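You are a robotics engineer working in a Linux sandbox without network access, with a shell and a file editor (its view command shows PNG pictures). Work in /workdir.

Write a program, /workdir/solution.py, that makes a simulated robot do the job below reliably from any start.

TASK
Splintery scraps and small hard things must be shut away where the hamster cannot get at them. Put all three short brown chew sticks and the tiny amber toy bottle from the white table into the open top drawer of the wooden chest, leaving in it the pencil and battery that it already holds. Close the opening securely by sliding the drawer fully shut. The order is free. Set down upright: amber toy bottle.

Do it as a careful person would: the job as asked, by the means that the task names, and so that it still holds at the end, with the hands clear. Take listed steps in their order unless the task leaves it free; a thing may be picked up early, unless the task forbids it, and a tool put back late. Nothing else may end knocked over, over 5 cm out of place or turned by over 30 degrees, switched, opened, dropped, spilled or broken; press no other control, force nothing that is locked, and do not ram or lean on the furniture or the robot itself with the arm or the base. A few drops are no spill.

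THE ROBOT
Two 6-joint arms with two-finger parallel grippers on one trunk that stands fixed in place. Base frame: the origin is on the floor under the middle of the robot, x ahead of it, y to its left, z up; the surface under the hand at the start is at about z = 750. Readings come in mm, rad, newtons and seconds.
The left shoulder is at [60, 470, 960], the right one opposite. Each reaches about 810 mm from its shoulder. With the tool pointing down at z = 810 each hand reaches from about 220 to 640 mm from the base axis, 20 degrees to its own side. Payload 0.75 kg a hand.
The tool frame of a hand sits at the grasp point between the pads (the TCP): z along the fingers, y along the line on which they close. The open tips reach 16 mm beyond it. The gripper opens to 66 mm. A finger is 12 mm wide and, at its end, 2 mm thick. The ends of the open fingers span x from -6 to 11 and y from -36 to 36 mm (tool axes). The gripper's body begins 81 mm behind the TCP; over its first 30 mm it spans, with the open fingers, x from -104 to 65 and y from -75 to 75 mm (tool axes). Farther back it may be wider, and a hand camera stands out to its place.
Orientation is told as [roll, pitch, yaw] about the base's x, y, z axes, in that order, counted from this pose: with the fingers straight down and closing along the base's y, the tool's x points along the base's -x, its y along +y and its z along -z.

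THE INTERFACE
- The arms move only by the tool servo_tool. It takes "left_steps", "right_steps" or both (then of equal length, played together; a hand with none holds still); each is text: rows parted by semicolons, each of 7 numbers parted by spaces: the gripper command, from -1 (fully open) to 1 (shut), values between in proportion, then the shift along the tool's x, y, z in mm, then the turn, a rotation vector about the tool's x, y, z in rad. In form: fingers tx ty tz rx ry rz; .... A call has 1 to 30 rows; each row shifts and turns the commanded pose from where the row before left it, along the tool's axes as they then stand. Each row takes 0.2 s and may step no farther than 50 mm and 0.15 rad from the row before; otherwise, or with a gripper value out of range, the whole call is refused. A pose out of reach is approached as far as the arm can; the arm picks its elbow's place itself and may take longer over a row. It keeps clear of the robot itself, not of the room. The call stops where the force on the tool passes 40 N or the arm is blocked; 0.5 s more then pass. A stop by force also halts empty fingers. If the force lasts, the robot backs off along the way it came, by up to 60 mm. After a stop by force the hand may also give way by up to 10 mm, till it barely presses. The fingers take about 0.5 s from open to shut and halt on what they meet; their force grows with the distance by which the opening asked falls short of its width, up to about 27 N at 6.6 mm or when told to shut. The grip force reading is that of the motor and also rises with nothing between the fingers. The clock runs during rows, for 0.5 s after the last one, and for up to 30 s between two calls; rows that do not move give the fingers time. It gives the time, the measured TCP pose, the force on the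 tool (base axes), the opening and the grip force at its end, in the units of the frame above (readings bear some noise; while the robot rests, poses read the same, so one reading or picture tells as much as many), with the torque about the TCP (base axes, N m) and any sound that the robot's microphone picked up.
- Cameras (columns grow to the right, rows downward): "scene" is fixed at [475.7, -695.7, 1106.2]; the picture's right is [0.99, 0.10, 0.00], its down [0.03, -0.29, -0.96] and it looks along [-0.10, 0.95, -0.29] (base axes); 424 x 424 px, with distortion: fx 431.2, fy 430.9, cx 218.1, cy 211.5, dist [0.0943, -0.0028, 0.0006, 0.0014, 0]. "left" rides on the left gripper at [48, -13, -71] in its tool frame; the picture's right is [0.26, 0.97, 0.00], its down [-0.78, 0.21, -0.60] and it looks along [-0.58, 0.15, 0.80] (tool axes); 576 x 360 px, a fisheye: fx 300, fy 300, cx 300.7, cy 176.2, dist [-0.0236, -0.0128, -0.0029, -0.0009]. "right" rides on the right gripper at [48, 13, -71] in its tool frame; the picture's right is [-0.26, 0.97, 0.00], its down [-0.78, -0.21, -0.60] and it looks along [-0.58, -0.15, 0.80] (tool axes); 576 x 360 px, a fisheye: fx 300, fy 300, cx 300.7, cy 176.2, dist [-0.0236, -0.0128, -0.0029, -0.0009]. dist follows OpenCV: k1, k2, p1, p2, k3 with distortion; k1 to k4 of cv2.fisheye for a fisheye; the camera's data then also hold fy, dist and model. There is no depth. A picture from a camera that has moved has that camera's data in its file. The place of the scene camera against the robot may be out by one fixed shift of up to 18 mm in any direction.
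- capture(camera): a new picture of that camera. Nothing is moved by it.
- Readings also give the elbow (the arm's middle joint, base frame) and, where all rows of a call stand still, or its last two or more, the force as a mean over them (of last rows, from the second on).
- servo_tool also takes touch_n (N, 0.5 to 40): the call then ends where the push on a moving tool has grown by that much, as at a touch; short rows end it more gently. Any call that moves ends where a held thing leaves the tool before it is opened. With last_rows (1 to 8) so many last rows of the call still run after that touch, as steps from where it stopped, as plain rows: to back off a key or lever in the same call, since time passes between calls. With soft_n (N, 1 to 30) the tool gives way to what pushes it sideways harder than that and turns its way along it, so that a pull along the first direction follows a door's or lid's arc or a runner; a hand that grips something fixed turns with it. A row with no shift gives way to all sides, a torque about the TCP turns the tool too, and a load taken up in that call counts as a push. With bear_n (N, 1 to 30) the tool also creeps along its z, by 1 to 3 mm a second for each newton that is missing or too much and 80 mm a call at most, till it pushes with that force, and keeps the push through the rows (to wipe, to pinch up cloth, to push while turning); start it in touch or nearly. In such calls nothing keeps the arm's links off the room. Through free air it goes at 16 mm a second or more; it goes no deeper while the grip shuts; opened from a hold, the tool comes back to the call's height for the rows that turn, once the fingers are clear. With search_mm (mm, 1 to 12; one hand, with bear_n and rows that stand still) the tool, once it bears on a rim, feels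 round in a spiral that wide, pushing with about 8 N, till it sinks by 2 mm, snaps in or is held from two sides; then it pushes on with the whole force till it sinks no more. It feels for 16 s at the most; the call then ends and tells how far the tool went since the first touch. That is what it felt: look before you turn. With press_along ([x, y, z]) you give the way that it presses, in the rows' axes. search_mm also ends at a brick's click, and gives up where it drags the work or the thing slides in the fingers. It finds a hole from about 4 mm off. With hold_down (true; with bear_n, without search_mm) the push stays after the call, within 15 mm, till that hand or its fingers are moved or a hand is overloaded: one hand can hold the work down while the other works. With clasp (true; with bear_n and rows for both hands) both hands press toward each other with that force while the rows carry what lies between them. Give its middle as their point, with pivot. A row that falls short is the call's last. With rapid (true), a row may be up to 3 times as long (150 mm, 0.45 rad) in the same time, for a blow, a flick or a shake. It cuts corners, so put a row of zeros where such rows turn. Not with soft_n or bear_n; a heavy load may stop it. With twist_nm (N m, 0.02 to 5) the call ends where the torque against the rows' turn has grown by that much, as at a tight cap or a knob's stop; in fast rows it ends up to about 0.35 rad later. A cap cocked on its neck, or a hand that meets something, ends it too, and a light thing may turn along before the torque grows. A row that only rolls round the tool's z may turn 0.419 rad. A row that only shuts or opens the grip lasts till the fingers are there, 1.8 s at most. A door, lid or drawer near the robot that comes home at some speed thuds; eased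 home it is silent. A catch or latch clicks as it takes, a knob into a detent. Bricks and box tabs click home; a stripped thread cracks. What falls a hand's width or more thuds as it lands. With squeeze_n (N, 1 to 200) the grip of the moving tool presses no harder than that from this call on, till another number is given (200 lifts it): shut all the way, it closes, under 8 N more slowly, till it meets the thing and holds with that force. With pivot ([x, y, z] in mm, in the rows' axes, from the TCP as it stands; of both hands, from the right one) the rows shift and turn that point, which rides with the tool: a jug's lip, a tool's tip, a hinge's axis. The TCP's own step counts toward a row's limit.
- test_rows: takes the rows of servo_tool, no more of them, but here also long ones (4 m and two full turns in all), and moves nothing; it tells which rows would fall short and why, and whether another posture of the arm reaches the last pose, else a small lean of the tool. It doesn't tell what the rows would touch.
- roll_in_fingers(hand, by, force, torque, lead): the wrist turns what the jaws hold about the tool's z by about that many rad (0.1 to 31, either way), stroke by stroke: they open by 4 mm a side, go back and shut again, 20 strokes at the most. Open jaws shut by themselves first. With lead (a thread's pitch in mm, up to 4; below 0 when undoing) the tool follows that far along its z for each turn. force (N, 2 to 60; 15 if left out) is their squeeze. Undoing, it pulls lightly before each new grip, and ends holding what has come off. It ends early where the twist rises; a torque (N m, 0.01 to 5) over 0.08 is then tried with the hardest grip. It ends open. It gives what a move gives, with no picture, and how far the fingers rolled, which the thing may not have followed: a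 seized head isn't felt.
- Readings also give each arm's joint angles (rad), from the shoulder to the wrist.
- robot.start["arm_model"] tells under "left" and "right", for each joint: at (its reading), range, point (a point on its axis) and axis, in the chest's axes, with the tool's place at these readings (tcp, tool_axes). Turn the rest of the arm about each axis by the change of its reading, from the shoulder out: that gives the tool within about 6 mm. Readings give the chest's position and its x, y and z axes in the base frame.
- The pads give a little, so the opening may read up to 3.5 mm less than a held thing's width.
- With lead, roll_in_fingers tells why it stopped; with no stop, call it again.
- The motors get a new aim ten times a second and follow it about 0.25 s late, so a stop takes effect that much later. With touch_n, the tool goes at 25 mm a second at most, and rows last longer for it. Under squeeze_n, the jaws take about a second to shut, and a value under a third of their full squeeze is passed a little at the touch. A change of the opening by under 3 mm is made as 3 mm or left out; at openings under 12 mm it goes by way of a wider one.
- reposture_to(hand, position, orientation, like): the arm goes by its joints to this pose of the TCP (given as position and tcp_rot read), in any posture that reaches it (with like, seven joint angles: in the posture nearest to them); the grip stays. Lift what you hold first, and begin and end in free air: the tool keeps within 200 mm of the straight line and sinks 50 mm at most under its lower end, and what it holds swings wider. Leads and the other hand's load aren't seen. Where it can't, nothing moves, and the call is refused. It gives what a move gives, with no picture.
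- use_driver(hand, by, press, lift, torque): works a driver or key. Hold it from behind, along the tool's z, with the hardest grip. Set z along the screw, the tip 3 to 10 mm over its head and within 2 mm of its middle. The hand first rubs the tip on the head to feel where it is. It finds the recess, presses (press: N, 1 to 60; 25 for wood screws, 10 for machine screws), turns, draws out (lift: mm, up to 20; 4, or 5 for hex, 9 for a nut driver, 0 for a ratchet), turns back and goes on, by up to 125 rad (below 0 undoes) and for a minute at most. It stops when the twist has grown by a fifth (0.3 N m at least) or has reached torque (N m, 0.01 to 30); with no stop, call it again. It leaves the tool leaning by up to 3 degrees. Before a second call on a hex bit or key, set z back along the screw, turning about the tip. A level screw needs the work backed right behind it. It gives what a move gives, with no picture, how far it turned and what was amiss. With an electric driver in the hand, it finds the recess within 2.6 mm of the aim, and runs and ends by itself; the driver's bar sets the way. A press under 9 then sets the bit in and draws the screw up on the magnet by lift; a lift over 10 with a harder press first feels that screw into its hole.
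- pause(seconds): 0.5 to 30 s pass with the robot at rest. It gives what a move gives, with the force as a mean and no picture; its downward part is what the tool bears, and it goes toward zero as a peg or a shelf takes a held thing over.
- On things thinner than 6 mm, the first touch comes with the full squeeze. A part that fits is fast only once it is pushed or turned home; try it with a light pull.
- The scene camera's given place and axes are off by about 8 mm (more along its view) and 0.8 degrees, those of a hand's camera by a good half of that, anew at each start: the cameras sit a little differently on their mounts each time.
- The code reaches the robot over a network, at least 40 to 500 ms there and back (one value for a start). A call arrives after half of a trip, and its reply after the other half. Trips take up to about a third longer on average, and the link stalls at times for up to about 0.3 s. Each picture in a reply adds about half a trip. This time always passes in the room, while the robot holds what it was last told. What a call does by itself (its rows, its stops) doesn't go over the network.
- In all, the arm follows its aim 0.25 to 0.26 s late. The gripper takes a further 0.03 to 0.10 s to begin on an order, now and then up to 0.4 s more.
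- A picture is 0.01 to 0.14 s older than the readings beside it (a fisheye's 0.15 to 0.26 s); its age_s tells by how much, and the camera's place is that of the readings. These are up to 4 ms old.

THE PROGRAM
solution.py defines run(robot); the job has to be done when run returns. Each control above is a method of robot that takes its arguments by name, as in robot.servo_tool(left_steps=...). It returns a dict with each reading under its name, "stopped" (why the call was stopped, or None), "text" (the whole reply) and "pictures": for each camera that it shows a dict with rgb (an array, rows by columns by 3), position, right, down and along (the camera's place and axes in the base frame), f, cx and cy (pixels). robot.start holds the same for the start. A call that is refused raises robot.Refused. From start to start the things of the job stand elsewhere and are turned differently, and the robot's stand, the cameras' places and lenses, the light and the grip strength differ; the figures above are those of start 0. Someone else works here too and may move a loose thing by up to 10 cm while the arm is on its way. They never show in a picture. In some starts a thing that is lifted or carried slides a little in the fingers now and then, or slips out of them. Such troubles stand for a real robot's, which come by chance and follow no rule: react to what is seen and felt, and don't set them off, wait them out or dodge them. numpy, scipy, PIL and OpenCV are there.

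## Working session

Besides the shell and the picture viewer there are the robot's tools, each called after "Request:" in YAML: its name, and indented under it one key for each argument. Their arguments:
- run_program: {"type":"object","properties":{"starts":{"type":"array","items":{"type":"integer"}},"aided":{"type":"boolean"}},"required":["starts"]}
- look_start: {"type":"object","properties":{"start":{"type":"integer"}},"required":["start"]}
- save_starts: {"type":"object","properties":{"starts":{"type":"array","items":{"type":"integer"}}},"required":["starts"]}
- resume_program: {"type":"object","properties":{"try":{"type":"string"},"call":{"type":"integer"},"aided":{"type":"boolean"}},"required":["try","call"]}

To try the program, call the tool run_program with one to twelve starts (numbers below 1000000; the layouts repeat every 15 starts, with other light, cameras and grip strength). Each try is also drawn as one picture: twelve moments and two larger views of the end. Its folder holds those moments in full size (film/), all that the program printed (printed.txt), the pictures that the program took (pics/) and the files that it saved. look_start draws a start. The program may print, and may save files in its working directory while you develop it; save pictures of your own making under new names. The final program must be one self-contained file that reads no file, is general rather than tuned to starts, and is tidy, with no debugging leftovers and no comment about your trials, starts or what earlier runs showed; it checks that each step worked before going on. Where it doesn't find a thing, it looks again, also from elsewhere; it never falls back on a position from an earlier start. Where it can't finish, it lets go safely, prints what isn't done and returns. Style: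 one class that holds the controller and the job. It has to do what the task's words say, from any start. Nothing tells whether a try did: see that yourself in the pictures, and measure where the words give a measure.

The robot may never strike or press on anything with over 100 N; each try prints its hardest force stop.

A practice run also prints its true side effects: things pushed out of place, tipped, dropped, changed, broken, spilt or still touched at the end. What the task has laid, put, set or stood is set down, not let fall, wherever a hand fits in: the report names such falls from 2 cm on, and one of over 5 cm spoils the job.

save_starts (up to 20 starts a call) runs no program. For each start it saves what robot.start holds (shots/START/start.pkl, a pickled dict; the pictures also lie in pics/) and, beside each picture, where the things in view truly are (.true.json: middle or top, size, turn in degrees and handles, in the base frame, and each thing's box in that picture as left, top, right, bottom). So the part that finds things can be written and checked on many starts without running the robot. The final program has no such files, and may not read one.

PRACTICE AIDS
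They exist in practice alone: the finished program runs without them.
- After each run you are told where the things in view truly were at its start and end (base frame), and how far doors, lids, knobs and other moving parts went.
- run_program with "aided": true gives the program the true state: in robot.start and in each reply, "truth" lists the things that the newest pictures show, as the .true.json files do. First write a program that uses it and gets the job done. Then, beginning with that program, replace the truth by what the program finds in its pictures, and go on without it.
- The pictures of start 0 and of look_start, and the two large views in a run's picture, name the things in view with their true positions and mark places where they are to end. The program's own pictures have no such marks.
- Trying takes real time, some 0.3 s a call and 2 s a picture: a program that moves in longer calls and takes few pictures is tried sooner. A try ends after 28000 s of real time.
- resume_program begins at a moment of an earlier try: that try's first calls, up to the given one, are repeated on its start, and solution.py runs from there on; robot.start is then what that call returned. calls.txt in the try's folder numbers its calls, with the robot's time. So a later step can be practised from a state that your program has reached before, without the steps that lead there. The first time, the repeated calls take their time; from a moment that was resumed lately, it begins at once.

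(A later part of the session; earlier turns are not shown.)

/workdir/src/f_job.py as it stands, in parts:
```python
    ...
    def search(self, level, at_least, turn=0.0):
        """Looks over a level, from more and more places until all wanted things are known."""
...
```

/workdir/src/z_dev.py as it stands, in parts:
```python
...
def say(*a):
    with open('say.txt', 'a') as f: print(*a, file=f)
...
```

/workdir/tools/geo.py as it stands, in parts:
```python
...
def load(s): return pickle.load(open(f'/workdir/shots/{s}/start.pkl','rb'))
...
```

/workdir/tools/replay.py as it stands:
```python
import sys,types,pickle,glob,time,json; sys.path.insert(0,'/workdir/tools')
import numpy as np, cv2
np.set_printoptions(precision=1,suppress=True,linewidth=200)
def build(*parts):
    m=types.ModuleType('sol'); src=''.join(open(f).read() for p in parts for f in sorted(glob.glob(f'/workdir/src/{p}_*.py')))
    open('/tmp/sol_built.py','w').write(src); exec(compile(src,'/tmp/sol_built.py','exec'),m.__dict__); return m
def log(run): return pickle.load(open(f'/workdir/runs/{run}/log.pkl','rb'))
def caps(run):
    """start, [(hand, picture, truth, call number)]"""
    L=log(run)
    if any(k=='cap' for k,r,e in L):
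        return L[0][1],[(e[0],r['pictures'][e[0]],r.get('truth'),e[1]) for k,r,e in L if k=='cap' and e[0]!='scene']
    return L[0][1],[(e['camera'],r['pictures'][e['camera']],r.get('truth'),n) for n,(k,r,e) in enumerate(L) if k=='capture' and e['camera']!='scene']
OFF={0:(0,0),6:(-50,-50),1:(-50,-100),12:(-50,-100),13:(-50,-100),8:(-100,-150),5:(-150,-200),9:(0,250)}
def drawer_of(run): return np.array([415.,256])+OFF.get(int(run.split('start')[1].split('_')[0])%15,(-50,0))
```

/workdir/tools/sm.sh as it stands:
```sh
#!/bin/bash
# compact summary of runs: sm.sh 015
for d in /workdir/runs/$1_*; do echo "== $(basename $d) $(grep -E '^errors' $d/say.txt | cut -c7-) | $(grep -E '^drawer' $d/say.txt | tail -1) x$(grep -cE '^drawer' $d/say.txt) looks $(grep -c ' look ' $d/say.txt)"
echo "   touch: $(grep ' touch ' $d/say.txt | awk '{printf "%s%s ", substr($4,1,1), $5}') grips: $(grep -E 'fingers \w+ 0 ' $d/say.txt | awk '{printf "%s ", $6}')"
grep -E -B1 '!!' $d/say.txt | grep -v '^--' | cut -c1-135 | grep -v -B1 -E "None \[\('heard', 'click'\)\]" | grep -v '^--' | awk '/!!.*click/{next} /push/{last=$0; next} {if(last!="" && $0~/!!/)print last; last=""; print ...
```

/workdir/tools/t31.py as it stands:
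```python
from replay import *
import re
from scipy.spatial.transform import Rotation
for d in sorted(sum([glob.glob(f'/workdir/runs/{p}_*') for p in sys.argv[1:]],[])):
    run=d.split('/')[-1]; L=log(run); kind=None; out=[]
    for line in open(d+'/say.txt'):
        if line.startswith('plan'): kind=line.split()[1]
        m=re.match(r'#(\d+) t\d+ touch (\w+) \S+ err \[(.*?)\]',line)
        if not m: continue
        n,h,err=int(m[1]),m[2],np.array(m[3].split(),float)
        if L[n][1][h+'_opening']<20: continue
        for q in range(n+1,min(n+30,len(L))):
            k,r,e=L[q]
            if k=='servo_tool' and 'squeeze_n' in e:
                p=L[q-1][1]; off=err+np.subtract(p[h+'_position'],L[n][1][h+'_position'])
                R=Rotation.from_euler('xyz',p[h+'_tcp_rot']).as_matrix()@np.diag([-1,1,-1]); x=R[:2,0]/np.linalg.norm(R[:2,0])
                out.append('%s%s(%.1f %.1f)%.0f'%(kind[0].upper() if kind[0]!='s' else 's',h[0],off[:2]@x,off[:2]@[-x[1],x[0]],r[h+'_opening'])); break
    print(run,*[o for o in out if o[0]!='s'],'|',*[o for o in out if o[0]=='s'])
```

Request:
run_program:
  starts: [101,102,103,104,105,106,110,113,114]

```text
start 101: the program ran to its end; ended at 670 s after 431 calls; force stops 0; side effects: none; picture: runs/022_start101/film.png
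truly, at the start (base frame, mm): chew stick middle [345.0, -58.0, 755.0], turned -55.0 degrees; top right craft chest drawer inside top [573.0, 256.0, 790.0], turned -90.0 degrees; chew stick middle [555.0, -98.0, 755.0], turned 132.0 degrees; chew stick middle [489.0, -93.0, 755.0], turned -83.0 degrees; amber toy bottle middle [350.0, -111.0, 766.0], turned -11.0 degrees; top right craft chest drawer middle [519.0, 256.0, 805.0], slid to 340.0 (shut 0.0, open 343.0); teaspoon middle [580.0, -170.0, 757.0], turned 5.0 degrees; feed bowl middle [560.0, -260.0, 767.0], turned -90.0 degrees; pencil middle [544.0, 259.0, 794.0], turned -73.0 degrees; bamboo feeding tongs middle [571.0, -340.0, 754.0], turned -90.0 degrees; tongs arm middle [572.0, -329.0, 754.0], turned to -0.0 degrees (shut 0.0, open 8.0); aa battery middle [645.0, 244.0, 797.0], turned -70.0 degrees; kitchen scale tare button middle [674.0, -255.0, 769.0], slid to -0.0 (shut 0.0, open 2.0)
truly, at the end (base frame, mm): chew stick middle [817.0, 178.0, 796.0], turned 1.0 degrees; chew stick middle [940.0, 301.0, 796.0], turned -15.0 degrees; chew stick middle [820.0, 318.0, 796.0], turned -59.0 degrees; amber toy bottle middle [818.0, 238.0, 807.0], turned -68.0 degrees; top right craft chest drawer middle [859.0, 256.0, 805.0], slid to 0.0 (shut 0.0, open 343.0); pumpkin seed middle [521.0, -438.0, 763.0], turned -54.0 degrees; carrot cube middle [527.0, -482.0, 767.0], turned 73.0 degrees; food pellet middle [525.0, -530.0, 768.0], turned -87.0 degrees; apple piece middle [523.0, -403.0, 767.0], turned 72.0 degrees; apple piece middle [558.0, -462.0, 767.0], turned -84.0 degrees; food pellet middle [566.0, -507.0, 768.0], turned -34.0 degrees; broccoli floret middle [558.0, -539.0, 768.0], turned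 -59.0 degrees; wooden board middle [565.0, -470.0, 756.0], turned -88.0 degrees; bamboo feeding tongs middle [571.0, -340.0, 754.0], turned -90.0 degrees; carrot mini sushi middle [535.0, -654.0, 765.0], turned -56.0 degrees; food pellet middle [604.0, -476.0, 768.0], turned 71.0 degrees
truly, parts that move: top right craft chest drawer slides from 0 (shut) to 343 (open) mm: 340 at the start, -0 to 340 on the way, 0 at the end; tongs arm turns from 0 (shut) to 8 (open) degrees: -0 at the start, -0 to -0 on the way, -0 at the end; kitchen scale tare button slides from 0 (shut) to 2 (open) mm: -0 at the start, -0 to -0 on the way, -0 at the end; second right craft chest drawer slides from 0 (shut) to 343 (open) mm: 0 at the start, 0 to 0 on the way, 0 at the end; third right craft chest drawer slides from 0 (shut) to 343 (open) mm: 0 at the start, 0 to 0 on the way, 0 at the end; desk lamp switch slides from 0 (shut) to 2 (open) mm: -0 at the start, -0 to -0 on the way, -0 at the end; top left craft chest drawer slides from 0 (shut) to 343 (open) mm: 0 at the start, 0 to 0 on the way, 0 at the end; second left craft chest drawer slides from 0 (shut) to 343 (open) mm: 0 at the start, 0 to 0 on the way, 0 at the end
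Done: everything is in the drawer, and it is shut.

start 102: the program ran to its end; ended at 548 s after 369 calls; force stops 0; side effects: none; picture: runs/022_start102/film.png
truly, at the start (base frame, mm): chew stick middle [259.0, -174.0, 755.0], turned -59.0 degrees; top right craft chest drawer inside top [573.0, 156.0, 790.0], turned -90.0 degrees; chew stick middle [465.0, -216.0, 755.0], turned -64.0 degrees; chew stick middle [600.0, -116.0, 755.0], turned -4.0 degrees; amber toy bottle middle [303.0, -122.0, 766.0], turned -55.0 degrees; top right craft chest drawer middle [519.0, 156.0, 805.0], slid to 340.0 (shut 0.0, open 343.0); pencil middle [544.0, 159.0, 794.0], turned -73.0 degrees; aa battery middle [645.0, 144.0, 797.0], turned -70.0 degrees; teaspoon middle [580.0, -270.0, 757.0], turned 5.0 degrees; feed bowl middle [560.0, -360.0, 767.0], turned -90.0 degrees
truly, at the end (base frame, mm): chew stick middle [803.0, 139.0, 796.0], turned -135.0 degrees; chew stick middle [803.0, 199.0, 796.0], turned -151.0 degrees; chew stick middle [940.0, 194.0, 796.0], turned 149.0 degrees; amber toy bottle middle [820.0, 60.0, 807.0], turned -110.0 degrees; top right craft chest drawer middle [859.0, 156.0, 805.0], slid to 0.0 (shut 0.0, open 343.0); apple piece middle [523.0, -503.0, 767.0], turned 72.0 degrees; carrot cube middle [527.0, -582.0, 767.0], turned 73.0 degrees; bamboo feeding tongs middle [571.0, -440.0, 754.0], turned -90.0 degrees; apple piece middle [558.0, -562.0, 767.0], turned -84.0 degrees; food pellet middle [525.0, -630.0, 768.0], turned -87.0 degrees; pumpkin seed middle [573.0, -511.0, 763.0], turned -7.0 degrees; feed bowl middle [560.0, -360.0, 767.0], turned -90.0 degrees; tongs arm middle [572.0, -429.0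, 754.0], turned to -0.0 degrees (shut 0.0, open 8.0); wooden board middle [565.0, -570.0, 756.0], turned -88.0 degrees; food pellet middle [566.0, -607.0, 768.0], turned -34.0 degrees; broccoli floret middle [558.0, -639.0, 768.0], turned -59.0 degrees
truly, parts that move: top right craft chest drawer slides from 0 (shut) to 343 (open) mm: 340 at the start, -0 to 340 on the way, 0 at the end; tongs arm turns from 0 (shut) to 8 (open) degrees: -0 at the start, -0 to -0 on the way, -0 at the end; kitchen scale tare button slides from 0 (shut) to 2 (open) mm: -0 at the start, -0 to -0 on the way, -0 at the end; second right craft chest drawer slides from 0 (shut) to 343 (open) mm: 0 at the start, 0 to 0 on the way, 0 at the end; third right craft chest drawer slides from 0 (shut) to 343 (open) mm: 0 at the start, 0 to 0 on the way, 0 at the end; top left craft chest drawer slides from 0 (shut) to 343 (open) mm: 0 at the start, 0 to 0 on the way, 0 at the end; second left craft chest drawer slides from 0 (shut) to 343 (open) mm: 0 at the start, 0 to 0 on the way, 0 at the end
Done: everything is in the drawer, and it is shut.

start 103: the program ran to its end; ended at 593 s after 457 calls; force stops 0; side effects: none; picture: runs/022_start103/film.png
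truly, at the start (base frame, mm): chew stick middle [334.0, -178.0, 755.0], turned -111.0 degrees; top right craft chest drawer inside top [573.0, 156.0, 790.0], turned -90.0 degrees; chew stick middle [603.0, -182.0, 755.0], turned -137.0 degrees; chew stick middle [481.0, -198.0, 755.0], turned 112.0 degrees; amber toy bottle middle [425.0, -251.0, 766.0], turned -88.0 degrees; top right craft chest drawer middle [519.0, 156.0, 805.0], slid to 340.0 (shut 0.0, open 343.0); feed bowl middle [560.0, -360.0, 767.0], turned -90.0 degrees; teaspoon middle [580.0, -270.0, 757.0], turned 5.0 degrees; bamboo feeding tongs middle [571.0, -440.0, 754.0], turned -90.0 degrees; tongs arm middle [572.0, -429.0, 754.0], turned to -0.0 degrees (shut 0.0, open 8.0); pencil middle [544.0, 159.0, 794.0], turned -73.0 degrees; kitchen scale tare button middle [674.0, -355.0, 769.0], slid to -0.0 (shut 0.0, open 2.0)
truly, at the end (base frame, mm): chew stick middle [797.0, 141.0, 796.0], turned -135.0 degrees; chew stick middle [939.0, 197.0, 796.0], turned -31.0 degrees; chew stick middle [860.0, 101.0, 796.0], turned 120.0 degrees; amber toy bottle middle [820.0, 60.0, 807.0], turned -93.0 degrees; top right craft chest drawer middle [859.0, 156.0, 805.0], slid to 0.0 (shut 0.0, open 343.0); apple piece middle [523.0, -503.0, 767.0], turned 72.0 degrees; carrot cube middle [527.0, -582.0, 767.0], turned 73.0 degrees; bamboo feeding tongs middle [571.0, -440.0, 754.0], turned -90.0 degrees; apple piece middle [558.0, -562.0, 767.0], turned -84.0 degrees; food pellet middle [525.0, -630.0, 768.0], turned -87.0 degrees; feed bowl middle [560.0, -360.0, 767.0], turned -90.0 degrees; tongs arm middle [572.0, -429.0, 754.0], turned to -0.0 degrees (shut 0.0, open 8.0); wooden board middle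 [565.0, -570.0, 756.0], turned -88.0 degrees; food pellet middle [566.0, -607.0, 768.0], turned -34.0 degrees; broccoli floret middle [558.0, -639.0, 768.0], turned -59.0 degrees; carrot cube middle [606.0, -536.0, 768.0], turned -55.0 degrees
truly, parts that move: top right craft chest drawer slides from 0 (shut) to 343 (open) mm: 340 at the start, -0 to 340.1 on the way, 0 at the end; tongs arm turns from 0 (shut) to 8 (open) degrees: -0 at the start, -0 to -0 on the way, -0 at the end; kitchen scale tare button slides from 0 (shut) to 2 (open) mm: -0 at the start, -0 to -0 on the way, -0 at the end; second right craft chest drawer slides from 0 (shut) to 343 (open) mm: 0 at the start, 0 to 0 on the way, 0 at the end; desk lamp switch slides from 0 (shut) to 2 (open) mm: -0 at the start, -0 to -0 on the way, -0 at the end; third right craft chest drawer slides from 0 (shut) to 343 (open) mm: 0 at the start, 0 to 0 on the way, 0 at the end; top left craft chest drawer slides from 0 (shut) to 343 (open) mm: 0 at the start, 0 to 0 on the way, 0 at the end; second left craft chest drawer slides from 0 (shut) to 343 (open) mm: 0 at the start, 0 to 0 on the way, 0 at the end
Done: everything is in the drawer, and it is shut.

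start 104: the program ran to its end; ended at 567 s after 419 calls; force stops 0; side effects: none; picture: runs/022_start104/film.png
truly, at the start (base frame, mm): chew stick middle [381.0, -22.0, 755.0], turned 144.0 degrees; top right craft chest drawer inside top [573.0, 256.0, 790.0], turned -90.0 degrees; chew stick middle [517.0, -26.0, 755.0], turned 7.0 degrees; chew stick middle [572.0, -95.0, 755.0], turned 9.0 degrees; amber toy bottle middle [406.0, -148.0, 766.0], turned -106.0 degrees; top right craft chest drawer middle [519.0, 256.0, 805.0], slid to 340.0 (shut 0.0, open 343.0); pencil middle [544.0, 259.0, 794.0], turned -73.0 degrees; aa battery middle [645.0, 244.0, 797.0], turned -70.0 degrees; teaspoon middle [580.0, -170.0, 757.0], turned 5.0 degrees; feed bowl middle [560.0, -260.0, 767.0], turned -90.0 degrees
truly, at the end (base frame, mm): chew stick middle [815.0, 302.0, 796.0], turned 134.0 degrees; chew stick middle [856.0, 163.0, 796.0], turned 150.0 degrees; chew stick middle [934.0, 303.0, 796.0], turned 150.0 degrees; amber toy bottle middle [833.0, 224.0, 807.0], turned -38.0 degrees; top right craft chest drawer middle [859.0, 256.0, 805.0], slid to 0.0 (shut 0.0, open 343.0); pumpkin seed middle [521.0, -438.0, 763.0], turned -54.0 degrees; carrot cube middle [527.0, -482.0, 767.0], turned 73.0 degrees; apple piece middle [523.0, -403.0, 767.0], turned 72.0 degrees; food pellet middle [525.0, -530.0, 768.0], turned -87.0 degrees; apple piece middle [558.0, -462.0, 767.0], turned -84.0 degrees; food pellet middle [566.0, -507.0, 768.0], turned -34.0 degrees; broccoli floret middle [558.0, -539.0, 768.0], turned -59.0 degrees; wooden board middle [565.0, -470.0, 756.0], turned -88.0 degrees; bamboo feeding tongs middle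 [571.0, -340.0, 754.0], turned -90.0 degrees; carrot mini sushi middle [535.0, -654.0, 765.0], turned -56.0 degrees; food pellet middle [604.0, -476.0, 768.0], turned 71.0 degrees
truly, parts that move: top right craft chest drawer slides from 0 (shut) to 343 (open) mm: 340 at the start, -0 to 340.3 on the way, 0 at the end; tongs arm turns from 0 (shut) to 8 (open) degrees: -0 at the start, -0 to -0 on the way, -0 at the end; kitchen scale tare button slides from 0 (shut) to 2 (open) mm: -0 at the start, -0 to -0 on the way, -0 at the end; second right craft chest drawer slides from 0 (shut) to 343 (open) mm: 0 at the start, 0 to 0 on the way, 0 at the end; third right craft chest drawer slides from 0 (shut) to 343 (open) mm: 0 at the start, 0 to 0 on the way, 0 at the end; desk lamp switch slides from 0 (shut) to 2 (open) mm: -0 at the start, -0 to -0 on the way, -0 at the end; top left craft chest drawer slides from 0 (shut) to 343 (open) mm: 0 at the start, 0 to 0 on the way, 0 at the end; second left craft chest drawer slides from 0 (shut) to 343 (open) mm: 0 at the start, 0 to 0 on the way, 0 at the end
Done: everything is in the drawer, and it is shut.

start 105: the program ran to its end; ended at 639 s after 424 calls; force stops 1, the hardest at 49 N; side effects: none; picture: runs/022_start105/film.png
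truly, at the start (base frame, mm): chew stick middle [430.0, -114.0, 755.0], turned 5.0 degrees; top right craft chest drawer inside top [623.0, 256.0, 790.0], turned -90.0 degrees; chew stick middle [577.0, -101.0, 755.0], turned 3.0 degrees; chew stick middle [567.0, -25.0, 755.0], turned 151.0 degrees; amber toy bottle middle [483.0, -168.0, 766.0], turned -9.0 degrees; top right craft chest drawer middle [569.0, 256.0, 805.0], slid to 340.0 (shut 0.0, open 343.0); pencil middle [594.0, 259.0, 794.0], turned -73.0 degrees; aa battery middle [695.0, 244.0, 797.0], turned -70.0 degrees
truly, at the end (base frame, mm): chew stick middle [860.0, 276.0, 796.0], turned 136.0 degrees; chew stick middle [858.0, 338.0, 796.0], turned -60.0 degrees; chew stick middle [975.0, 334.0, 796.0], turned -136.0 degrees; amber toy bottle middle [876.0, 196.0, 807.0], turned 46.0 degrees; top right craft chest drawer middle [909.0, 256.0, 805.0], slid to 0.0 (shut 0.0, open 343.0); carrot cube middle [577.0, -482.0, 767.0], turned 73.0 degrees; apple piece middle [573.0, -403.0, 767.0], turned 72.0 degrees; food pellet middle [575.0, -530.0, 768.0], turned -87.0 degrees; apple piece middle [608.0, -462.0, 767.0], turned -84.0 degrees; broccoli floret middle [608.0, -539.0, 768.0], turned -59.0 degrees; food pellet middle [616.0, -507.0, 768.0], turned -34.0 degrees; wooden board middle [615.0, -470.0, 756.0], turned -88.0 degrees; bamboo feeding tongs middle [621.0, -340.0, 754.0], turned -90.0 degrees; carrot mini sushi middle [585.0, -654.0, 765.0], turned -56.0 degrees; food pellet middle [654.0, -477.0, 768.0], turned 71.0 degrees
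truly, parts that move: top right craft chest drawer slides from 0 (shut) to 343 (open) mm: 340 at the start, -0 to 340.1 on the way, 0 at the end; tongs arm turns from 0 (shut) to 8 (open) degrees: -0 at the start, -0 to -0 on the way, -0 at the end; kitchen scale tare button slides from 0 (shut) to 2 (open) mm: -0 at the start, -0 to -0 on the way, -0 at the end; second right craft chest drawer slides from 0 (shut) to 343 (open) mm: 0 at the start, 0 to 0 on the way, 0 at the end; desk lamp switch slides from 0 (shut) to 2 (open) mm: -0 at the start, -0 to -0 on the way, -0 at the end; top left craft chest drawer slides from 0 (shut) to 343 (open) mm: 0 at the start, 0 to 0 on the way, 0 at the end; third right craft chest drawer slides from 0 (shut) to 343 (open) mm: 0 at the start, 0 to 0 on the way, 0 at the end; second left craft chest drawer slides from 0 (shut) to 343 (open) mm: 0 at the start, 0 to 0 on the way, 0 at the end
Done: everything is in the drawer, and it is shut.

start 106: the program ran to its end; ended at 648 s after 432 calls; force stops 0; side effects: none; picture: runs/022_start106/film.png
truly, at the start (base frame, mm): chew stick middle [360.0, -130.0, 755.0], turned 0.0 degrees; top right craft chest drawer inside top [573.0, 156.0, 790.0], turned -90.0 degrees; chew stick middle [343.0, -178.0, 755.0], turned 148.0 degrees; chew stick middle [518.0, -209.0, 755.0], turned -143.0 degrees; amber toy bottle middle [516.0, -147.0, 766.0], turned -143.0 degrees; top right craft chest drawer middle [519.0, 156.0, 805.0], slid to 340.0 (shut 0.0, open 343.0); feed bowl middle [560.0, -360.0, 767.0], turned -90.0 degrees; teaspoon middle [580.0, -270.0, 757.0], turned 5.0 degrees; bamboo feeding tongs middle [571.0, -440.0, 754.0], turned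 -90.0 degrees; tongs arm middle [572.0, -429.0, 754.0], turned to -0.0 degrees (shut 0.0, open 8.0); apple piece middle [523.0, -503.0, 767.0], turned 72.0 degrees; kitchen scale tare button middle [674.0, -355.0, 769.0], slid to -0.0 (shut 0.0, open 2.0); pumpkin seed middle [573.0, -510.0, 763.0], turned -7.0 degrees; pumpkin seed middle [521.0, -538.0, 763.0], turned -54.0 degrees; pencil middle [544.0, 159.0, 794.0], turned -73.0 degrees; apple piece middle [558.0, -562.0, 767.0], turned -84.0 degrees
truly, at the end (base frame, mm): chew stick middle [811.0, 156.0, 796.0], turned 60.0 degrees; chew stick middle [931.0, 161.0, 796.0], turned 90.0 degrees; chew stick middle [874.0, 58.0, 796.0], turned -44.0 degrees; amber toy bottle middle [813.0, 81.0, 807.0], turned 113.0 degrees; top right craft chest drawer middle [859.0, 156.0, 805.0], slid to -0.0 (shut 0.0, open 343.0); apple piece middle [523.0, -503.0, 767.0], turned 72.0 degrees; carrot cube middle [527.0, -582.0, 767.0], turned 73.0 degrees; bamboo feeding tongs middle [571.0, -440.0, 754.0], turned -90.0 degrees; apple piece middle [558.0, -562.0, 767.0], turned -84.0 degrees; food pellet middle [525.0, -630.0, 768.0], turned -87.0 degrees; feed bowl middle [560.0, -360.0, 767.0], turned -90.0 degrees; tongs arm middle [572.0, -429.0, 754.0], turned to -0.0 degrees (shut 0.0, open 8.0); wooden board middle [565.0, -570.0, 756.0], turned -88.0 degrees; food pellet middle [566.0, -607.0, 768.0], turned -34.0 degrees; broccoli floret middle [558.0, -639.0, 768.0], turned -59.0 degrees; carrot cube middle [606.0, -536.0, 768.0], turned -55.0 degrees
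truly, parts that move: top right craft chest drawer slides from 0 (shut) to 343 (open) mm: 340 at the start, -0 to 340 on the way, -0 at the end; tongs arm turns from 0 (shut) to 8 (open) degrees: -0 at the start, -0 to -0 on the way, -0 at the end; kitchen scale tare button slides from 0 (shut) to 2 (open) mm: -0 at the start, -0 to -0 on the way, -0 at the end; second right craft chest drawer slides from 0 (shut) to 343 (open) mm: 0 at the start, 0 to 0 on the way, 0 at the end; third right craft chest drawer slides from 0 (shut) to 343 (open) mm: 0 at the start, 0 to 0 on the way, 0 at the end; top left craft chest drawer slides from 0 (shut) to 343 (open) mm: 0 at the start, 0 to 0 on the way, 0 at the end; second left craft chest drawer slides from 0 (shut) to 343 (open) mm: 0 at the start, 0 to 0 on the way, 0 at the end
Done: everything is in the drawer, and it is shut.

start 110: the program ran to its end; ended at 399 s after 299 calls; force stops 0; side effects: none; picture: runs/022_start110/film.png
truly, at the start (base frame, mm): chew stick middle [266.0, -300.0, 755.0], turned 78.0 degrees; top right craft chest drawer inside top [473.0, 56.0, 790.0], turned -90.0 degrees; chew stick middle [377.0, -275.0, 755.0], turned -121.0 degrees; chew stick middle [595.0, -282.0, 755.0], turned 175.0 degrees; amber toy bottle middle [336.0, -389.0, 766.0], turned 80.0 degrees; top right craft chest drawer middle [419.0, 56.0, 805.0], slid to 340.0 (shut 0.0, open 343.0); pencil middle [444.0, 59.0, 794.0], turned -73.0 degrees; feed bowl middle [460.0, -460.0, 767.0], turned -90.0 degrees; teaspoon middle [480.0, -370.0, 757.0], turned 5.0 degrees; aa battery middle [545.0, 44.0, 797.0], turned -70.0 degrees; bamboo feeding tongs middle [471.0, -540.0, 754.0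], turned -90.0 degrees; tongs arm middle [472.0, -529.0, 754.0], turned to -0.0 degrees (shut 0.0, open 8.0); kitchen scale tare button middle [574.0, -455.0, 769.0], slid to -0.0 (shut 0.0, open 2.0); apple piece middle [423.0, -603.0, 767.0], turned 72.0 degrees; pumpkin seed middle [507.0, -592.0, 763.0], turned -6.0 degrees; pumpkin seed middle [421.0, -638.0, 763.0], turned -54.0 degrees
truly, at the end (base frame, mm): chew stick middle [715.0, 65.0, 796.0], turned 104.0 degrees; chew stick middle [836.0, 77.0, 796.0], turned 59.0 degrees; chew stick middle [877.0, -1.0, 796.0], turned -166.0 degrees; amber toy bottle middle [732.0, -19.0, 807.0], turned 136.0 degrees; top right craft chest drawer middle [759.0, 56.0, 805.0], slid to 0.0 (shut 0.0, open 343.0); feed bowl middle [460.0, -460.0, 767.0], turned -90.0 degrees; apple piece middle [423.0, -603.0, 767.0], turned 72.0 degrees; bamboo feeding tongs middle [471.0, -540.0, 754.0], turned -90.0 degrees; tongs arm middle [472.0, -529.0, 754.0], turned to -0.0 degrees (shut 0.0, open 8.0); teaspoon middle [480.0, -370.0, 757.0], turned 5.0 degrees; carrot cube middle [506.0, -636.0, 768.0], turned -55.0 degrees; wooden board middle [465.0, -670.0, 756.0], turned -88.0 degrees; kitchen scale tare button middle [574.0, -455.0, 769.0], slid to -0.0 (shut 0.0, open 2.0); food pellet middle [425.0, -730.0, 768.0], turned -87.0 degrees; blue mini plate middle [592.0, -598.0, 756.0], turned -57.0 degrees; green mini plate middle [592.0, -646.0, 756.0], turned -84.0 degrees
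truly, parts that move: top right craft chest drawer slides from 0 (shut) to 343 (open) mm: 340 at the start, -0 to 340.3 on the way, 0 at the end; tongs arm turns from 0 (shut) to 8 (open) degrees: -0 at the start, -0 to -0 on the way, -0 at the end; kitchen scale tare button slides from 0 (shut) to 2 (open) mm: -0 at the start, -0 to -0 on the way, -0 at the end; second right craft chest drawer slides from 0 (shut) to 343 (open) mm: 0 at the start, 0 to 0 on the way, 0 at the end; third right craft chest drawer slides from 0 (shut) to 343 (open) mm: 0 at the start, 0 to 0 on the way, 0 at the end; top left craft chest drawer slides from 0 (shut) to 343 (open) mm: 0 at the start, 0 to 0 on the way, 0 at the end; second left craft chest drawer slides from 0 (shut) to 343 (open) mm: 0 at the start, 0 to 0 on the way, 0 at the end
Done: everything is in the drawer, and it is shut.

start 113: the program ran to its end; ended at 523 s after 362 calls; force stops 0; side effects: none; picture: runs/022_start113/film.png
truly, at the start (base frame, mm): chew stick middle [446.0, -236.0, 755.0], turned -91.0 degrees; top right craft chest drawer inside top [523.0, 106.0, 790.0], turned -90.0 degrees; chew stick middle [342.0, -301.0, 755.0], turned -58.0 degrees; chew stick middle [621.0, -196.0, 755.0], turned -44.0 degrees; amber toy bottle middle [439.0, -309.0, 766.0], turned 80.0 degrees; top right craft chest drawer middle [469.0, 106.0, 805.0], slid to 340.0 (shut 0.0, open 343.0); pencil middle [494.0, 109.0, 794.0], turned -73.0 degrees; teaspoon middle [530.0, -320.0, 757.0], turned 5.0 degrees; feed bowl middle [510.0, -410.0, 767.0], turned -90.0 degrees; bamboo feeding tongs middle [521.0, -490.0, 754.0], turned -90.0 degrees; tongs arm middle [522.0, -479.0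, 754.0], turned to -0.0 degrees (shut 0.0, open 8.0); aa battery middle [595.0, 94.0, 797.0], turned -70.0 degrees; kitchen scale tare button middle [624.0, -405.0, 769.0], slid to -0.0 (shut 0.0, open 2.0); apple piece middle [473.0, -553.0, 767.0], turned 72.0 degrees
truly, at the end (base frame, mm): chew stick middle [795.0, 69.0, 796.0], turned -119.0 degrees; chew stick middle [879.0, 184.0, 796.0], turned -75.0 degrees; chew stick middle [777.0, 121.0, 796.0], turned 75.0 degrees; amber toy bottle middle [759.0, 11.0, 807.0], turned 117.0 degrees; top right craft chest drawer middle [809.0, 106.0, 805.0], slid to 0.0 (shut 0.0, open 343.0); apple piece middle [473.0, -553.0, 767.0], turned 72.0 degrees; pumpkin seed middle [471.0, -588.0, 763.0], turned -54.0 degrees; bamboo feeding tongs middle [521.0, -490.0, 754.0], turned -90.0 degrees; feed bowl middle [510.0, -410.0, 767.0], turned -90.0 degrees; tongs arm middle [522.0, -479.0, 754.0], turned to -0.0 degrees (shut 0.0, open 8.0); carrot cube middle [477.0, -632.0, 767.0], turned 73.0 degrees; apple piece middle [508.0, -612.0, 767.0], turned -84.0 degrees; wooden board middle [515.0, -620.0, 756.0], turned -88.0 degrees; carrot cube middle [556.0, -586.0, 768.0], turned -55.0 degrees; food pellet middle [516.0, -657.0, 768.0], turned -34.0 degrees; food pellet middle [554.0, -626.0, 768.0], turned 71.0 degrees
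truly, parts that move: top right craft chest drawer slides from 0 (shut) to 343 (open) mm: 340 at the start, -0 to 340 on the way, 0 at the end; tongs arm turns from 0 (shut) to 8 (open) degrees: -0 at the start, -0 to -0 on the way, -0 at the end; kitchen scale tare button slides from 0 (shut) to 2 (open) mm: -0 at the start, -0 to -0 on the way, -0 at the end; second right craft chest drawer slides from 0 (shut) to 343 (open) mm: 0 at the start, 0 to 0 on the way, 0 at the end; third right craft chest drawer slides from 0 (shut) to 343 (open) mm: 0 at the start, 0 to 0 on the way, 0 at the end; top left craft chest drawer slides from 0 (shut) to 343 (open) mm: 0 at the start, 0 to 0 on the way, 0 at the end; desk lamp switch slides from 0 (shut) to 2 (open) mm: -0 at the start, -0 to -0 on the way, -0 at the end; second left craft chest drawer slides from 0 (shut) to 343 (open) mm: 0 at the start, 0 to 0 on the way, 0 at the end
Done: everything is in the drawer, and it is shut.

start 114: the program ran to its end; ended at 457 s after 306 calls; force stops 0; side effects: none; picture: runs/022_start114/film.png
truly, at the start (base frame, mm): chew stick middle [306.0, 131.0, 755.0], turned 8.0 degrees; top right craft chest drawer inside top [623.0, 506.0, 790.0], turned -90.0 degrees; chew stick middle [479.0, 114.0, 755.0], turned 3.0 degrees; chew stick middle [536.0, 162.0, 755.0], turned -21.0 degrees; amber toy bottle middle [442.0, 35.0, 766.0], turned -116.0 degrees; top right craft chest drawer middle [569.0, 506.0, 805.0], slid to 340.0 (shut 0.0, open 343.0); pencil middle [594.0, 509.0, 794.0], turned -73.0 degrees; feed bowl middle [610.0, -10.0, 767.0], turned -90.0 degrees; apple piece middle [573.0, -153.0, 767.0], turned 72.0 degrees; aa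 battery middle [695.0, 494.0, 797.0], turned -70.0 degrees; bamboo feeding tongs middle [621.0, -90.0, 754.0], turned -90.0 degrees; tongs arm middle [622.0, -79.0, 754.0], turned to -0.0 degrees (shut 0.0, open 8.0); teaspoon middle [630.0, 80.0, 757.0], turned 5.0 degrees; carrot cube middle [577.0, -232.0, 767.0], turned 73.0 degrees; apple piece middle [608.0, -212.0, 767.0], turned -84.0 degrees; wooden board middle [615.0, -220.0, 756.0], turned -88.0 degrees
truly, at the end (base frame, mm): chew stick middle [874.0, 441.0, 796.0], turned 1.0 degrees; chew stick middle [853.0, 584.0, 796.0], turned -44.0 degrees; amber toy bottle middle [880.0, 523.0, 807.0], turned -67.0 degrees; top right craft chest drawer middle [909.0, 506.0, 805.0], slid to 0.0 (shut 0.0, open 343.0); mini sushi roll middle [582.0, -468.0, 765.0], turned -69.0 degrees; egg mini sushi middle [583.0, -436.0, 765.0], turned -105.0 degrees; carrot cube middle [584.0, -503.0, 765.0], turned -93.0 degrees; carrot mini sushi middle [585.0, -404.0, 765.0], turned -56.0 degrees; mini sushi roll middle [612.0, -481.0, 765.0], turned -114.0 degrees; egg mini sushi middle [613.0, -449.0, 765.0], turned -96.0 degrees; carrot mini sushi middle [610.0, -416.0, 765.0], turned -101.0 degrees; carrot cube middle [612.0, -510.0, 765.0], turned -109.0 degrees; food tray middle [612.0, -458.0, 761.0], turned -90.0 degrees; cucumber slice middle [637.0, -470.0, 762.0], turned -111.0 degrees; broccoli floret middle [637.0, -505.0, 766.0], turned -98.0 degrees; broccoli floret middle [642.0, -440.0, 766.0], turned -89.0 degrees
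truly, parts that move: top right craft chest drawer slides from 0 (shut) to 343 (open) mm: 340 at the start, -0 to 340 on the way, 0 at the end; tongs arm turns from 0 (shut) to 8 (open) degrees: -0 at the start, -0 to -0 on the way, -0 at the end; second right craft chest drawer slides from 0 (shut) to 343 (open) mm: 0 at the start, 0 to 0 on the way, 0 at the end; kitchen scale tare button slides from 0 (shut) to 2 (open) mm: -0 at the start, -0 to -0 on the way, -0 at the end; third right craft chest drawer slides from 0 (shut) to 343 (open) mm: 0 at the start, 0 to 0 on the way, 0 at the end; top left craft chest drawer slides from 0 (shut) to 343 (open) mm: 0 at the start, 0 to 0 on the way, 0 at the end; desk lamp switch slides from 0 (shut) to 2 (open) mm: -0 at the start, -0 to -0 on the way, -0 at the end
Done: everything is in the drawer, and it is shut.
```

```bash
cd /workdir; tools/sm.sh 022 | cut -c1-220; python3 tools/t31.py 021 022; grep -E ' look | end' runs/022_start114/say.txt | tail -5
```

```text
== 022_start101  [-1.3  0.   0.3  3.5 -1.3 -2.7] [-1.2  0.3  0.2  1.5  1.3  1. ] [True, True] | drawer [366. 254.] -0.5 341.0 0.51 x3 looks 34
   touch: r1.6 r5.4 l0.7 l2.6 l1.0 l4.8 r1.8 r1.9 l0.9 l1.4 r1.2 r2.9 l1.4 l0.3  grips: 11.4 11.4 10.2 10.2 10.2 10.2 10.2 0.0 
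#428 t663 stroke [49. 34.] True left 2.7 [] F [-24.5, 4.6, 13.2]
== 022_start102  [ 1.   0.2 -0.3 -1.5  1.2  0.3] [ 1.8 -0.2 -0.3 -4.8 -1.3 -2. ] [True, True] | drawer [366. 156.] 0.0 345.0 0.49 x3 looks 31
   touch: l2.7 l4.0 l3.0 l3.3 r-0.1 r0.5 l2.9 l2.6 r1.0 r2.4 l2.5 l3.5  grips: 11.5 10.4 10.0 10.0 10.4 10.4 0.0 
#366 t541 stroke [46.7 34. ] True left 8.1 [] F [-23.8, 2.5, 13.3]
== 022_start103  [-0.1 -0.1 -0.1 -0.3 -0.7  2.5] [-1.   0.3  0.   1.5  0.5 -0.5] [True, True] | drawer [368. 154.] 0.0 339.0 0.50 x3 looks 35
   touch: r2.0 r5.2 l2.2 l2.4 r1.6 r2.6 l2.4 l0.3 r2.2 r2.6 l2.3 l0.3 r2.2 r2.4 l2.2 l0.1  grips: 11.5 11.5 10.4 10.0 10.4 10.4 10.0 10.4 0.0 
#454 t586 stroke [50.4 34. ] True left 0.2 [] F [-25.0, 5.6, 13.8]
== 022_start104  [-0.4  0.3 -0.1  0.1 -1.9  3.7] [ 0.3 -0.  -0.2 -3.1 -0.6  2. ] [True, True] | drawer [372. 252.] 0.0 340.0 0.52 x3 looks 32
   touch: r1.1 r3.5 l4.9 l7.6 l3.3 l1.9 r1.0 r1.5 l3.2 l4.5 r0.8 r1.1 l3.2 l2.4  grips: 11.4 11.4 10.3 10.1 10.1 10.1 10.1 0.0 
#416 t560 stroke [48.1 34. ] True left 1.1 [] F [-22.2, 2.4, 13.6]
== 022_start105  [-0.4  0.  -0.1  1.9 -0.4 -2.5] [ 1.2  0.4  0.4 -3.8 -1.6 -1.1] [True, True] | drawer [420. 254.] 1.0 341.0 0.51 x3 looks 33
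   touch: r3.1 r7.1 l2.6 l2.7 r2.6 r4.9 l3.5 l2.3 l4.2 l3.0 r2.9 r4.1 l3.7 l0.7  grips: 11.4 11.2 10.2 10.0 10.2 10.2 10.2 0.0 
   . #420 t630 push 0.4 F [-21.7, 0.9, 15.5] []
   !! 421 stopped in row 1 (left hand): the force on the tool passed its limit at 49 N (the readings are from after the stop); the comm
#421 t632 stroke [57.1 34. ] True left 1.9 [] F [-11.3, 1.2, 2.0]
== 022_start106  [ 0.9  0.4 -0.  -2.  -1.5 -0.4] [-0.1  0.4  0.1 -0.7 -2.1 -0.3] [True, True] | drawer [374. 154.] 0.5 343.0 0.49 x3 looks 33
   touch: r3.1 r5.4 l2.1 l2.0 l4.4 r2.6 r2.6 l1.7 l4.0 l2.8 l4.8 r2.0 r2.3 l2.0 l3.1  grips: 11.4 11.2 10.1 10.2 10.2 10.1 10.2 0.0 
#429 t640 stroke [49.7 34. ] True left 4.8 [] F [-23.0, 6.3, 10.2]
== 022_start110  [-0.1  0.  -0.2  1.9  0.1 -0. ] [ 0.4  0.4 -0.2 -0.6 -2.2  2.1] [True, True] | drawer [270.  60.] 0.0 342.0 0.59 x3 looks 27
   touch: r2.7 r4.8 r2.2 r2.1 r2.7 r2.2 r3.5 r2.5  grips: 11.6 10.2 10.2 10.2 0.0 
#296 t392 stroke [51.2 34. ] True left 5.2 [] F [-24.1, 5.7, 14.6]
== 022_start113  [-0.1  0.4 -0.2 -0.9 -0.5 -0.2] [-1.3  0.4  0.   1.1  1.5  0.5] [True, True] | drawer [318. 104.] -0.5 343.0 0.49 x3 looks 31
   touch: r2.6 r2.5 r4.9 r2.1 r1.4 r1.4 r0.8 l3.9 l4.7 r3.3 r1.5  grips: 11.5 10.1 10.1 10.1 10.1 0.0 
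#359 t515 stroke [49.3 34. ] True left 5.2 [] F [-28.1, 5.8, 15.0]
== 022_start114  [-0.2 -0.2 -0.9 -1.   0.1 -1.9] [ 0.4  0.1  0.1 -1.9  1.1  0.9] [True, True] | drawer [422. 498.] -0.5 343.0 0.52 x3 looks 27
   touch: l1.7 l1.5 l4.9 l0.7 l4.3 l2.0 l3.1 l1.5 l4.7  grips: 11.4 10.3 10.1 10.1 0.0 
#303 t450 stroke [51. 34.] True left 7.4 [] F [-33.7, 4.7, 14.5]
021_start77 Br(-0.2 -0.2)11 Bl(-2.1 -1.3)11 | sl(-1.0 -0.2)10 sr(-0.2 0.7)10 sl(0.2 0.2)10 sr(-1.6 -5.1)10 sl(0.4 -1.0)10
022_start101 Br(-0.7 0.4)11 Bl(0.4 2.7)11 | sl(-1.0 0.8)10 sr(-2.1 -1.0)10 sl(1.6 2.7)10 sr(1.2 -1.0)10 sl(0.3 -1.8)10
022_start102 Bl(0.2 -0.3)12 | sl(-2.3 -1.5)10 sr(-1.0 -0.2)10 sl(-2.3 1.0)10 sr(2.9 -0.0)10 sl(-0.0 -0.1)10
022_start103 Br(-1.8 -3.1)12 Bl(-0.4 -3.0)12 | sr(0.2 0.4)10 sl(-1.9 -1.0)10 sr(1.1 2.0)10 sl(-2.5 -1.7)10 sr(1.5 -0.2)10 sl(0.1 -1.1)10
022_start104 Br(-1.1 0.1)11 Bl(-0.6 1.8)11 | sl(0.4 -1.0)10 sr(-0.5 -2.7)10 sl(-0.7 -1.8)10 sr(1.6 -0.5)10 sl(1.8 0.1)10
022_start105 Br(-1.5 0.6)11 Bl(-2.0 -0.8)11 | sr(-2.4 0.9)10 sl(0.6 1.7)10 sl(-3.8 -1.9)10 sr(-0.9 -1.4)10 sl(0.4 -0.6)10
022_start106 Br(-1.8 3.1)11 Bl(-4.4 -3.3)11 | sr(-0.3 -0.2)10 sl(1.1 -1.6)10 sl(-2.9 3.1)10 sr(-2.1 0.5)10 sl(0.5 0.0)10
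022_start110 Br(-0.4 -1.3)12 | sr(2.9 0.2)10 sr(-0.3 -0.8)10 sr(2.1 -0.5)10
022_start113 Br(-0.3 2.9)12 | sr(0.5 -0.3)10 sr(0.6 1.1)10 sl(-0.6 -1.3)10 sr(-0.6 -2.9)10
022_start114 Bl(3.6 -0.6)11 Bl(-0.4 -0.0)11 | sl(-1.7 0.8)10 sl(-0.6 2.1)10 sl(0.9 1.0)10
#196 t297 look left [467. 163. 912.] st10[536.5 157.1] / 4
#230 t343 look left [598. 508. 953.] sd3[518.6 578.8] sd2[640.9 578.9] / 4
#233 t348 look left [ 447.  501. 1047.] sd4[517.7 579.1] sd3[536.7 435.9] sd3[640.5 579. ] bd4[543.6 517.6] / 4
#236 t353 look left [ 440.  414. 1044.] sd5[517.8 579.1] sd4[536.8 436. ] / 4
#306 t457 end bd[543.7 517.6] sd[536.8 436. ] sd[517.8 579.1] sd[640.5 579. ]
```

View /workdir/runs/022_start114/film.png

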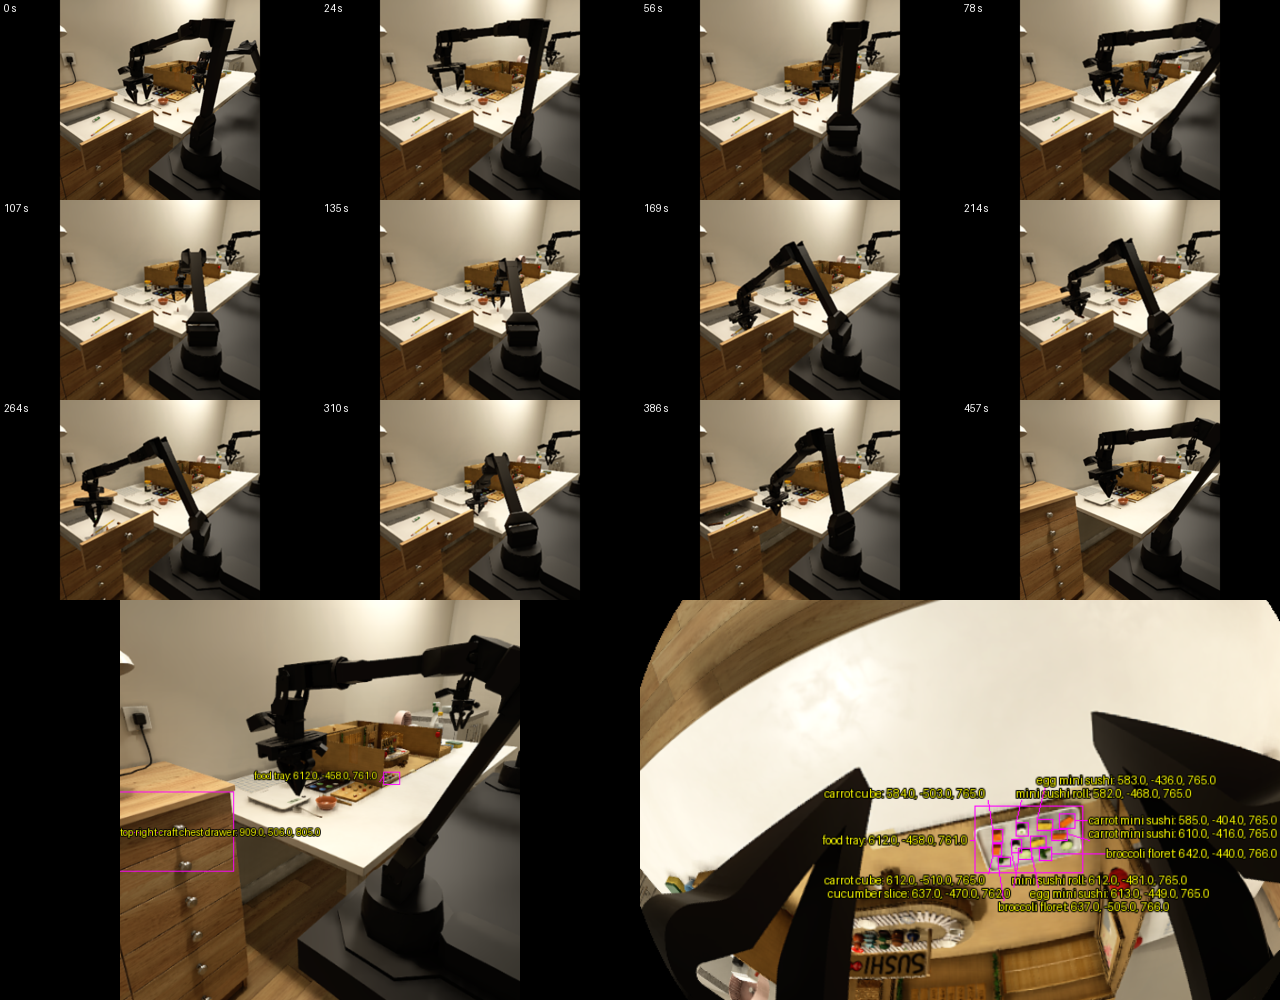

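```bash
cd /workdir; cat > tools/t32.py <<'E'
from replay import *
import re
def truth(k):
    T={}
    for s in range(k%15,60,15):
        for f in glob.glob(f'/workdir/shots/{s}/**/*.true.json',recursive=True):
            J=json.load(open(f)); J=J if isinstance(J,list) else J.get('things',J)
            for t in J:
                if t['name'].endswith(('chew stick','toy bottle')): T[tuple(np.round(np.array(t['centre'][:2])/8))]=np.array(t['centre'][:2])
    return np.array(list(T.values()))
for d in sorted(sum([glob.glob(f'/workdir/runs/{p}_*') for p in sys.argv[1:]],[])):
    run=d.split('/')[-1]; known=list(truth(int(run.split('start')[1]))); out=[]; last=None
    for line in open(d+'/say.txt'):
        m=re.match(r'plan (.*?) (table|drawer) \[(.*?)\] (\w+)>(\w+).*\[(.*?)\]',line)
        if m: last=m
        if last and re.search(r'fingers \w+ 0 ',line):
            p=np.array(last[3].split(),float); out.append('%.0f'%min(np.linalg.norm(p-q) for q in known)); known.append(np.array(last[6].split(),float)); last=None
    print(run,*out)
E
python3 tools/t32.py 015 016 019 021 022 | paste - - -
```

```text
015_start16 10 6 8 2 8 9 1	015_start19 1 11 3 2 2 4	015_start20 10 10 10 10
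015_start21 4 13 3 4 4 6 5 4	015_start22 5 6 1 6 2 7 3	015_start23 7 7 6 9
016_start60 6 3 5 4 5 5 2 9	016_start61 9 2 8 2 8 8 3 13	016_start68 6 6 3 8
016_start70 6 6 1 6 7 3	016_start73 2 2 1 2 2 2 2 1	016_start74 6 2 8 3 8 0 8
019_start75 6 1 4 2 4 4 6	019_start76 8 1 7 1 7 0 8 3	019_start77 5 2
019_start78 2 4 1 1 5 1 3	019_start79 2 56 2 2 3 3	019_start80 10 9 9 9
019_start81 5 3 4 1 4 1 4 2	019_start82 5 6 2 6 3 7 3	019_start84 3 2 3 4
021_start77 1 1 1 1 3 2 4	022_start101 2 3 2 4 4 4 2	022_start102 4 4 6 4 3 4
022_start103 4 1 3 1 3 1 4 3	022_start104 8 3 6 7 2 7 4	022_start105 6 4 5 3 5 6 2
022_start106 12 3 10 3 10 10 3	022_start110 10 9 10 9	022_start113 6 6 5 3 6
022_start114 5 3 4 5		
```

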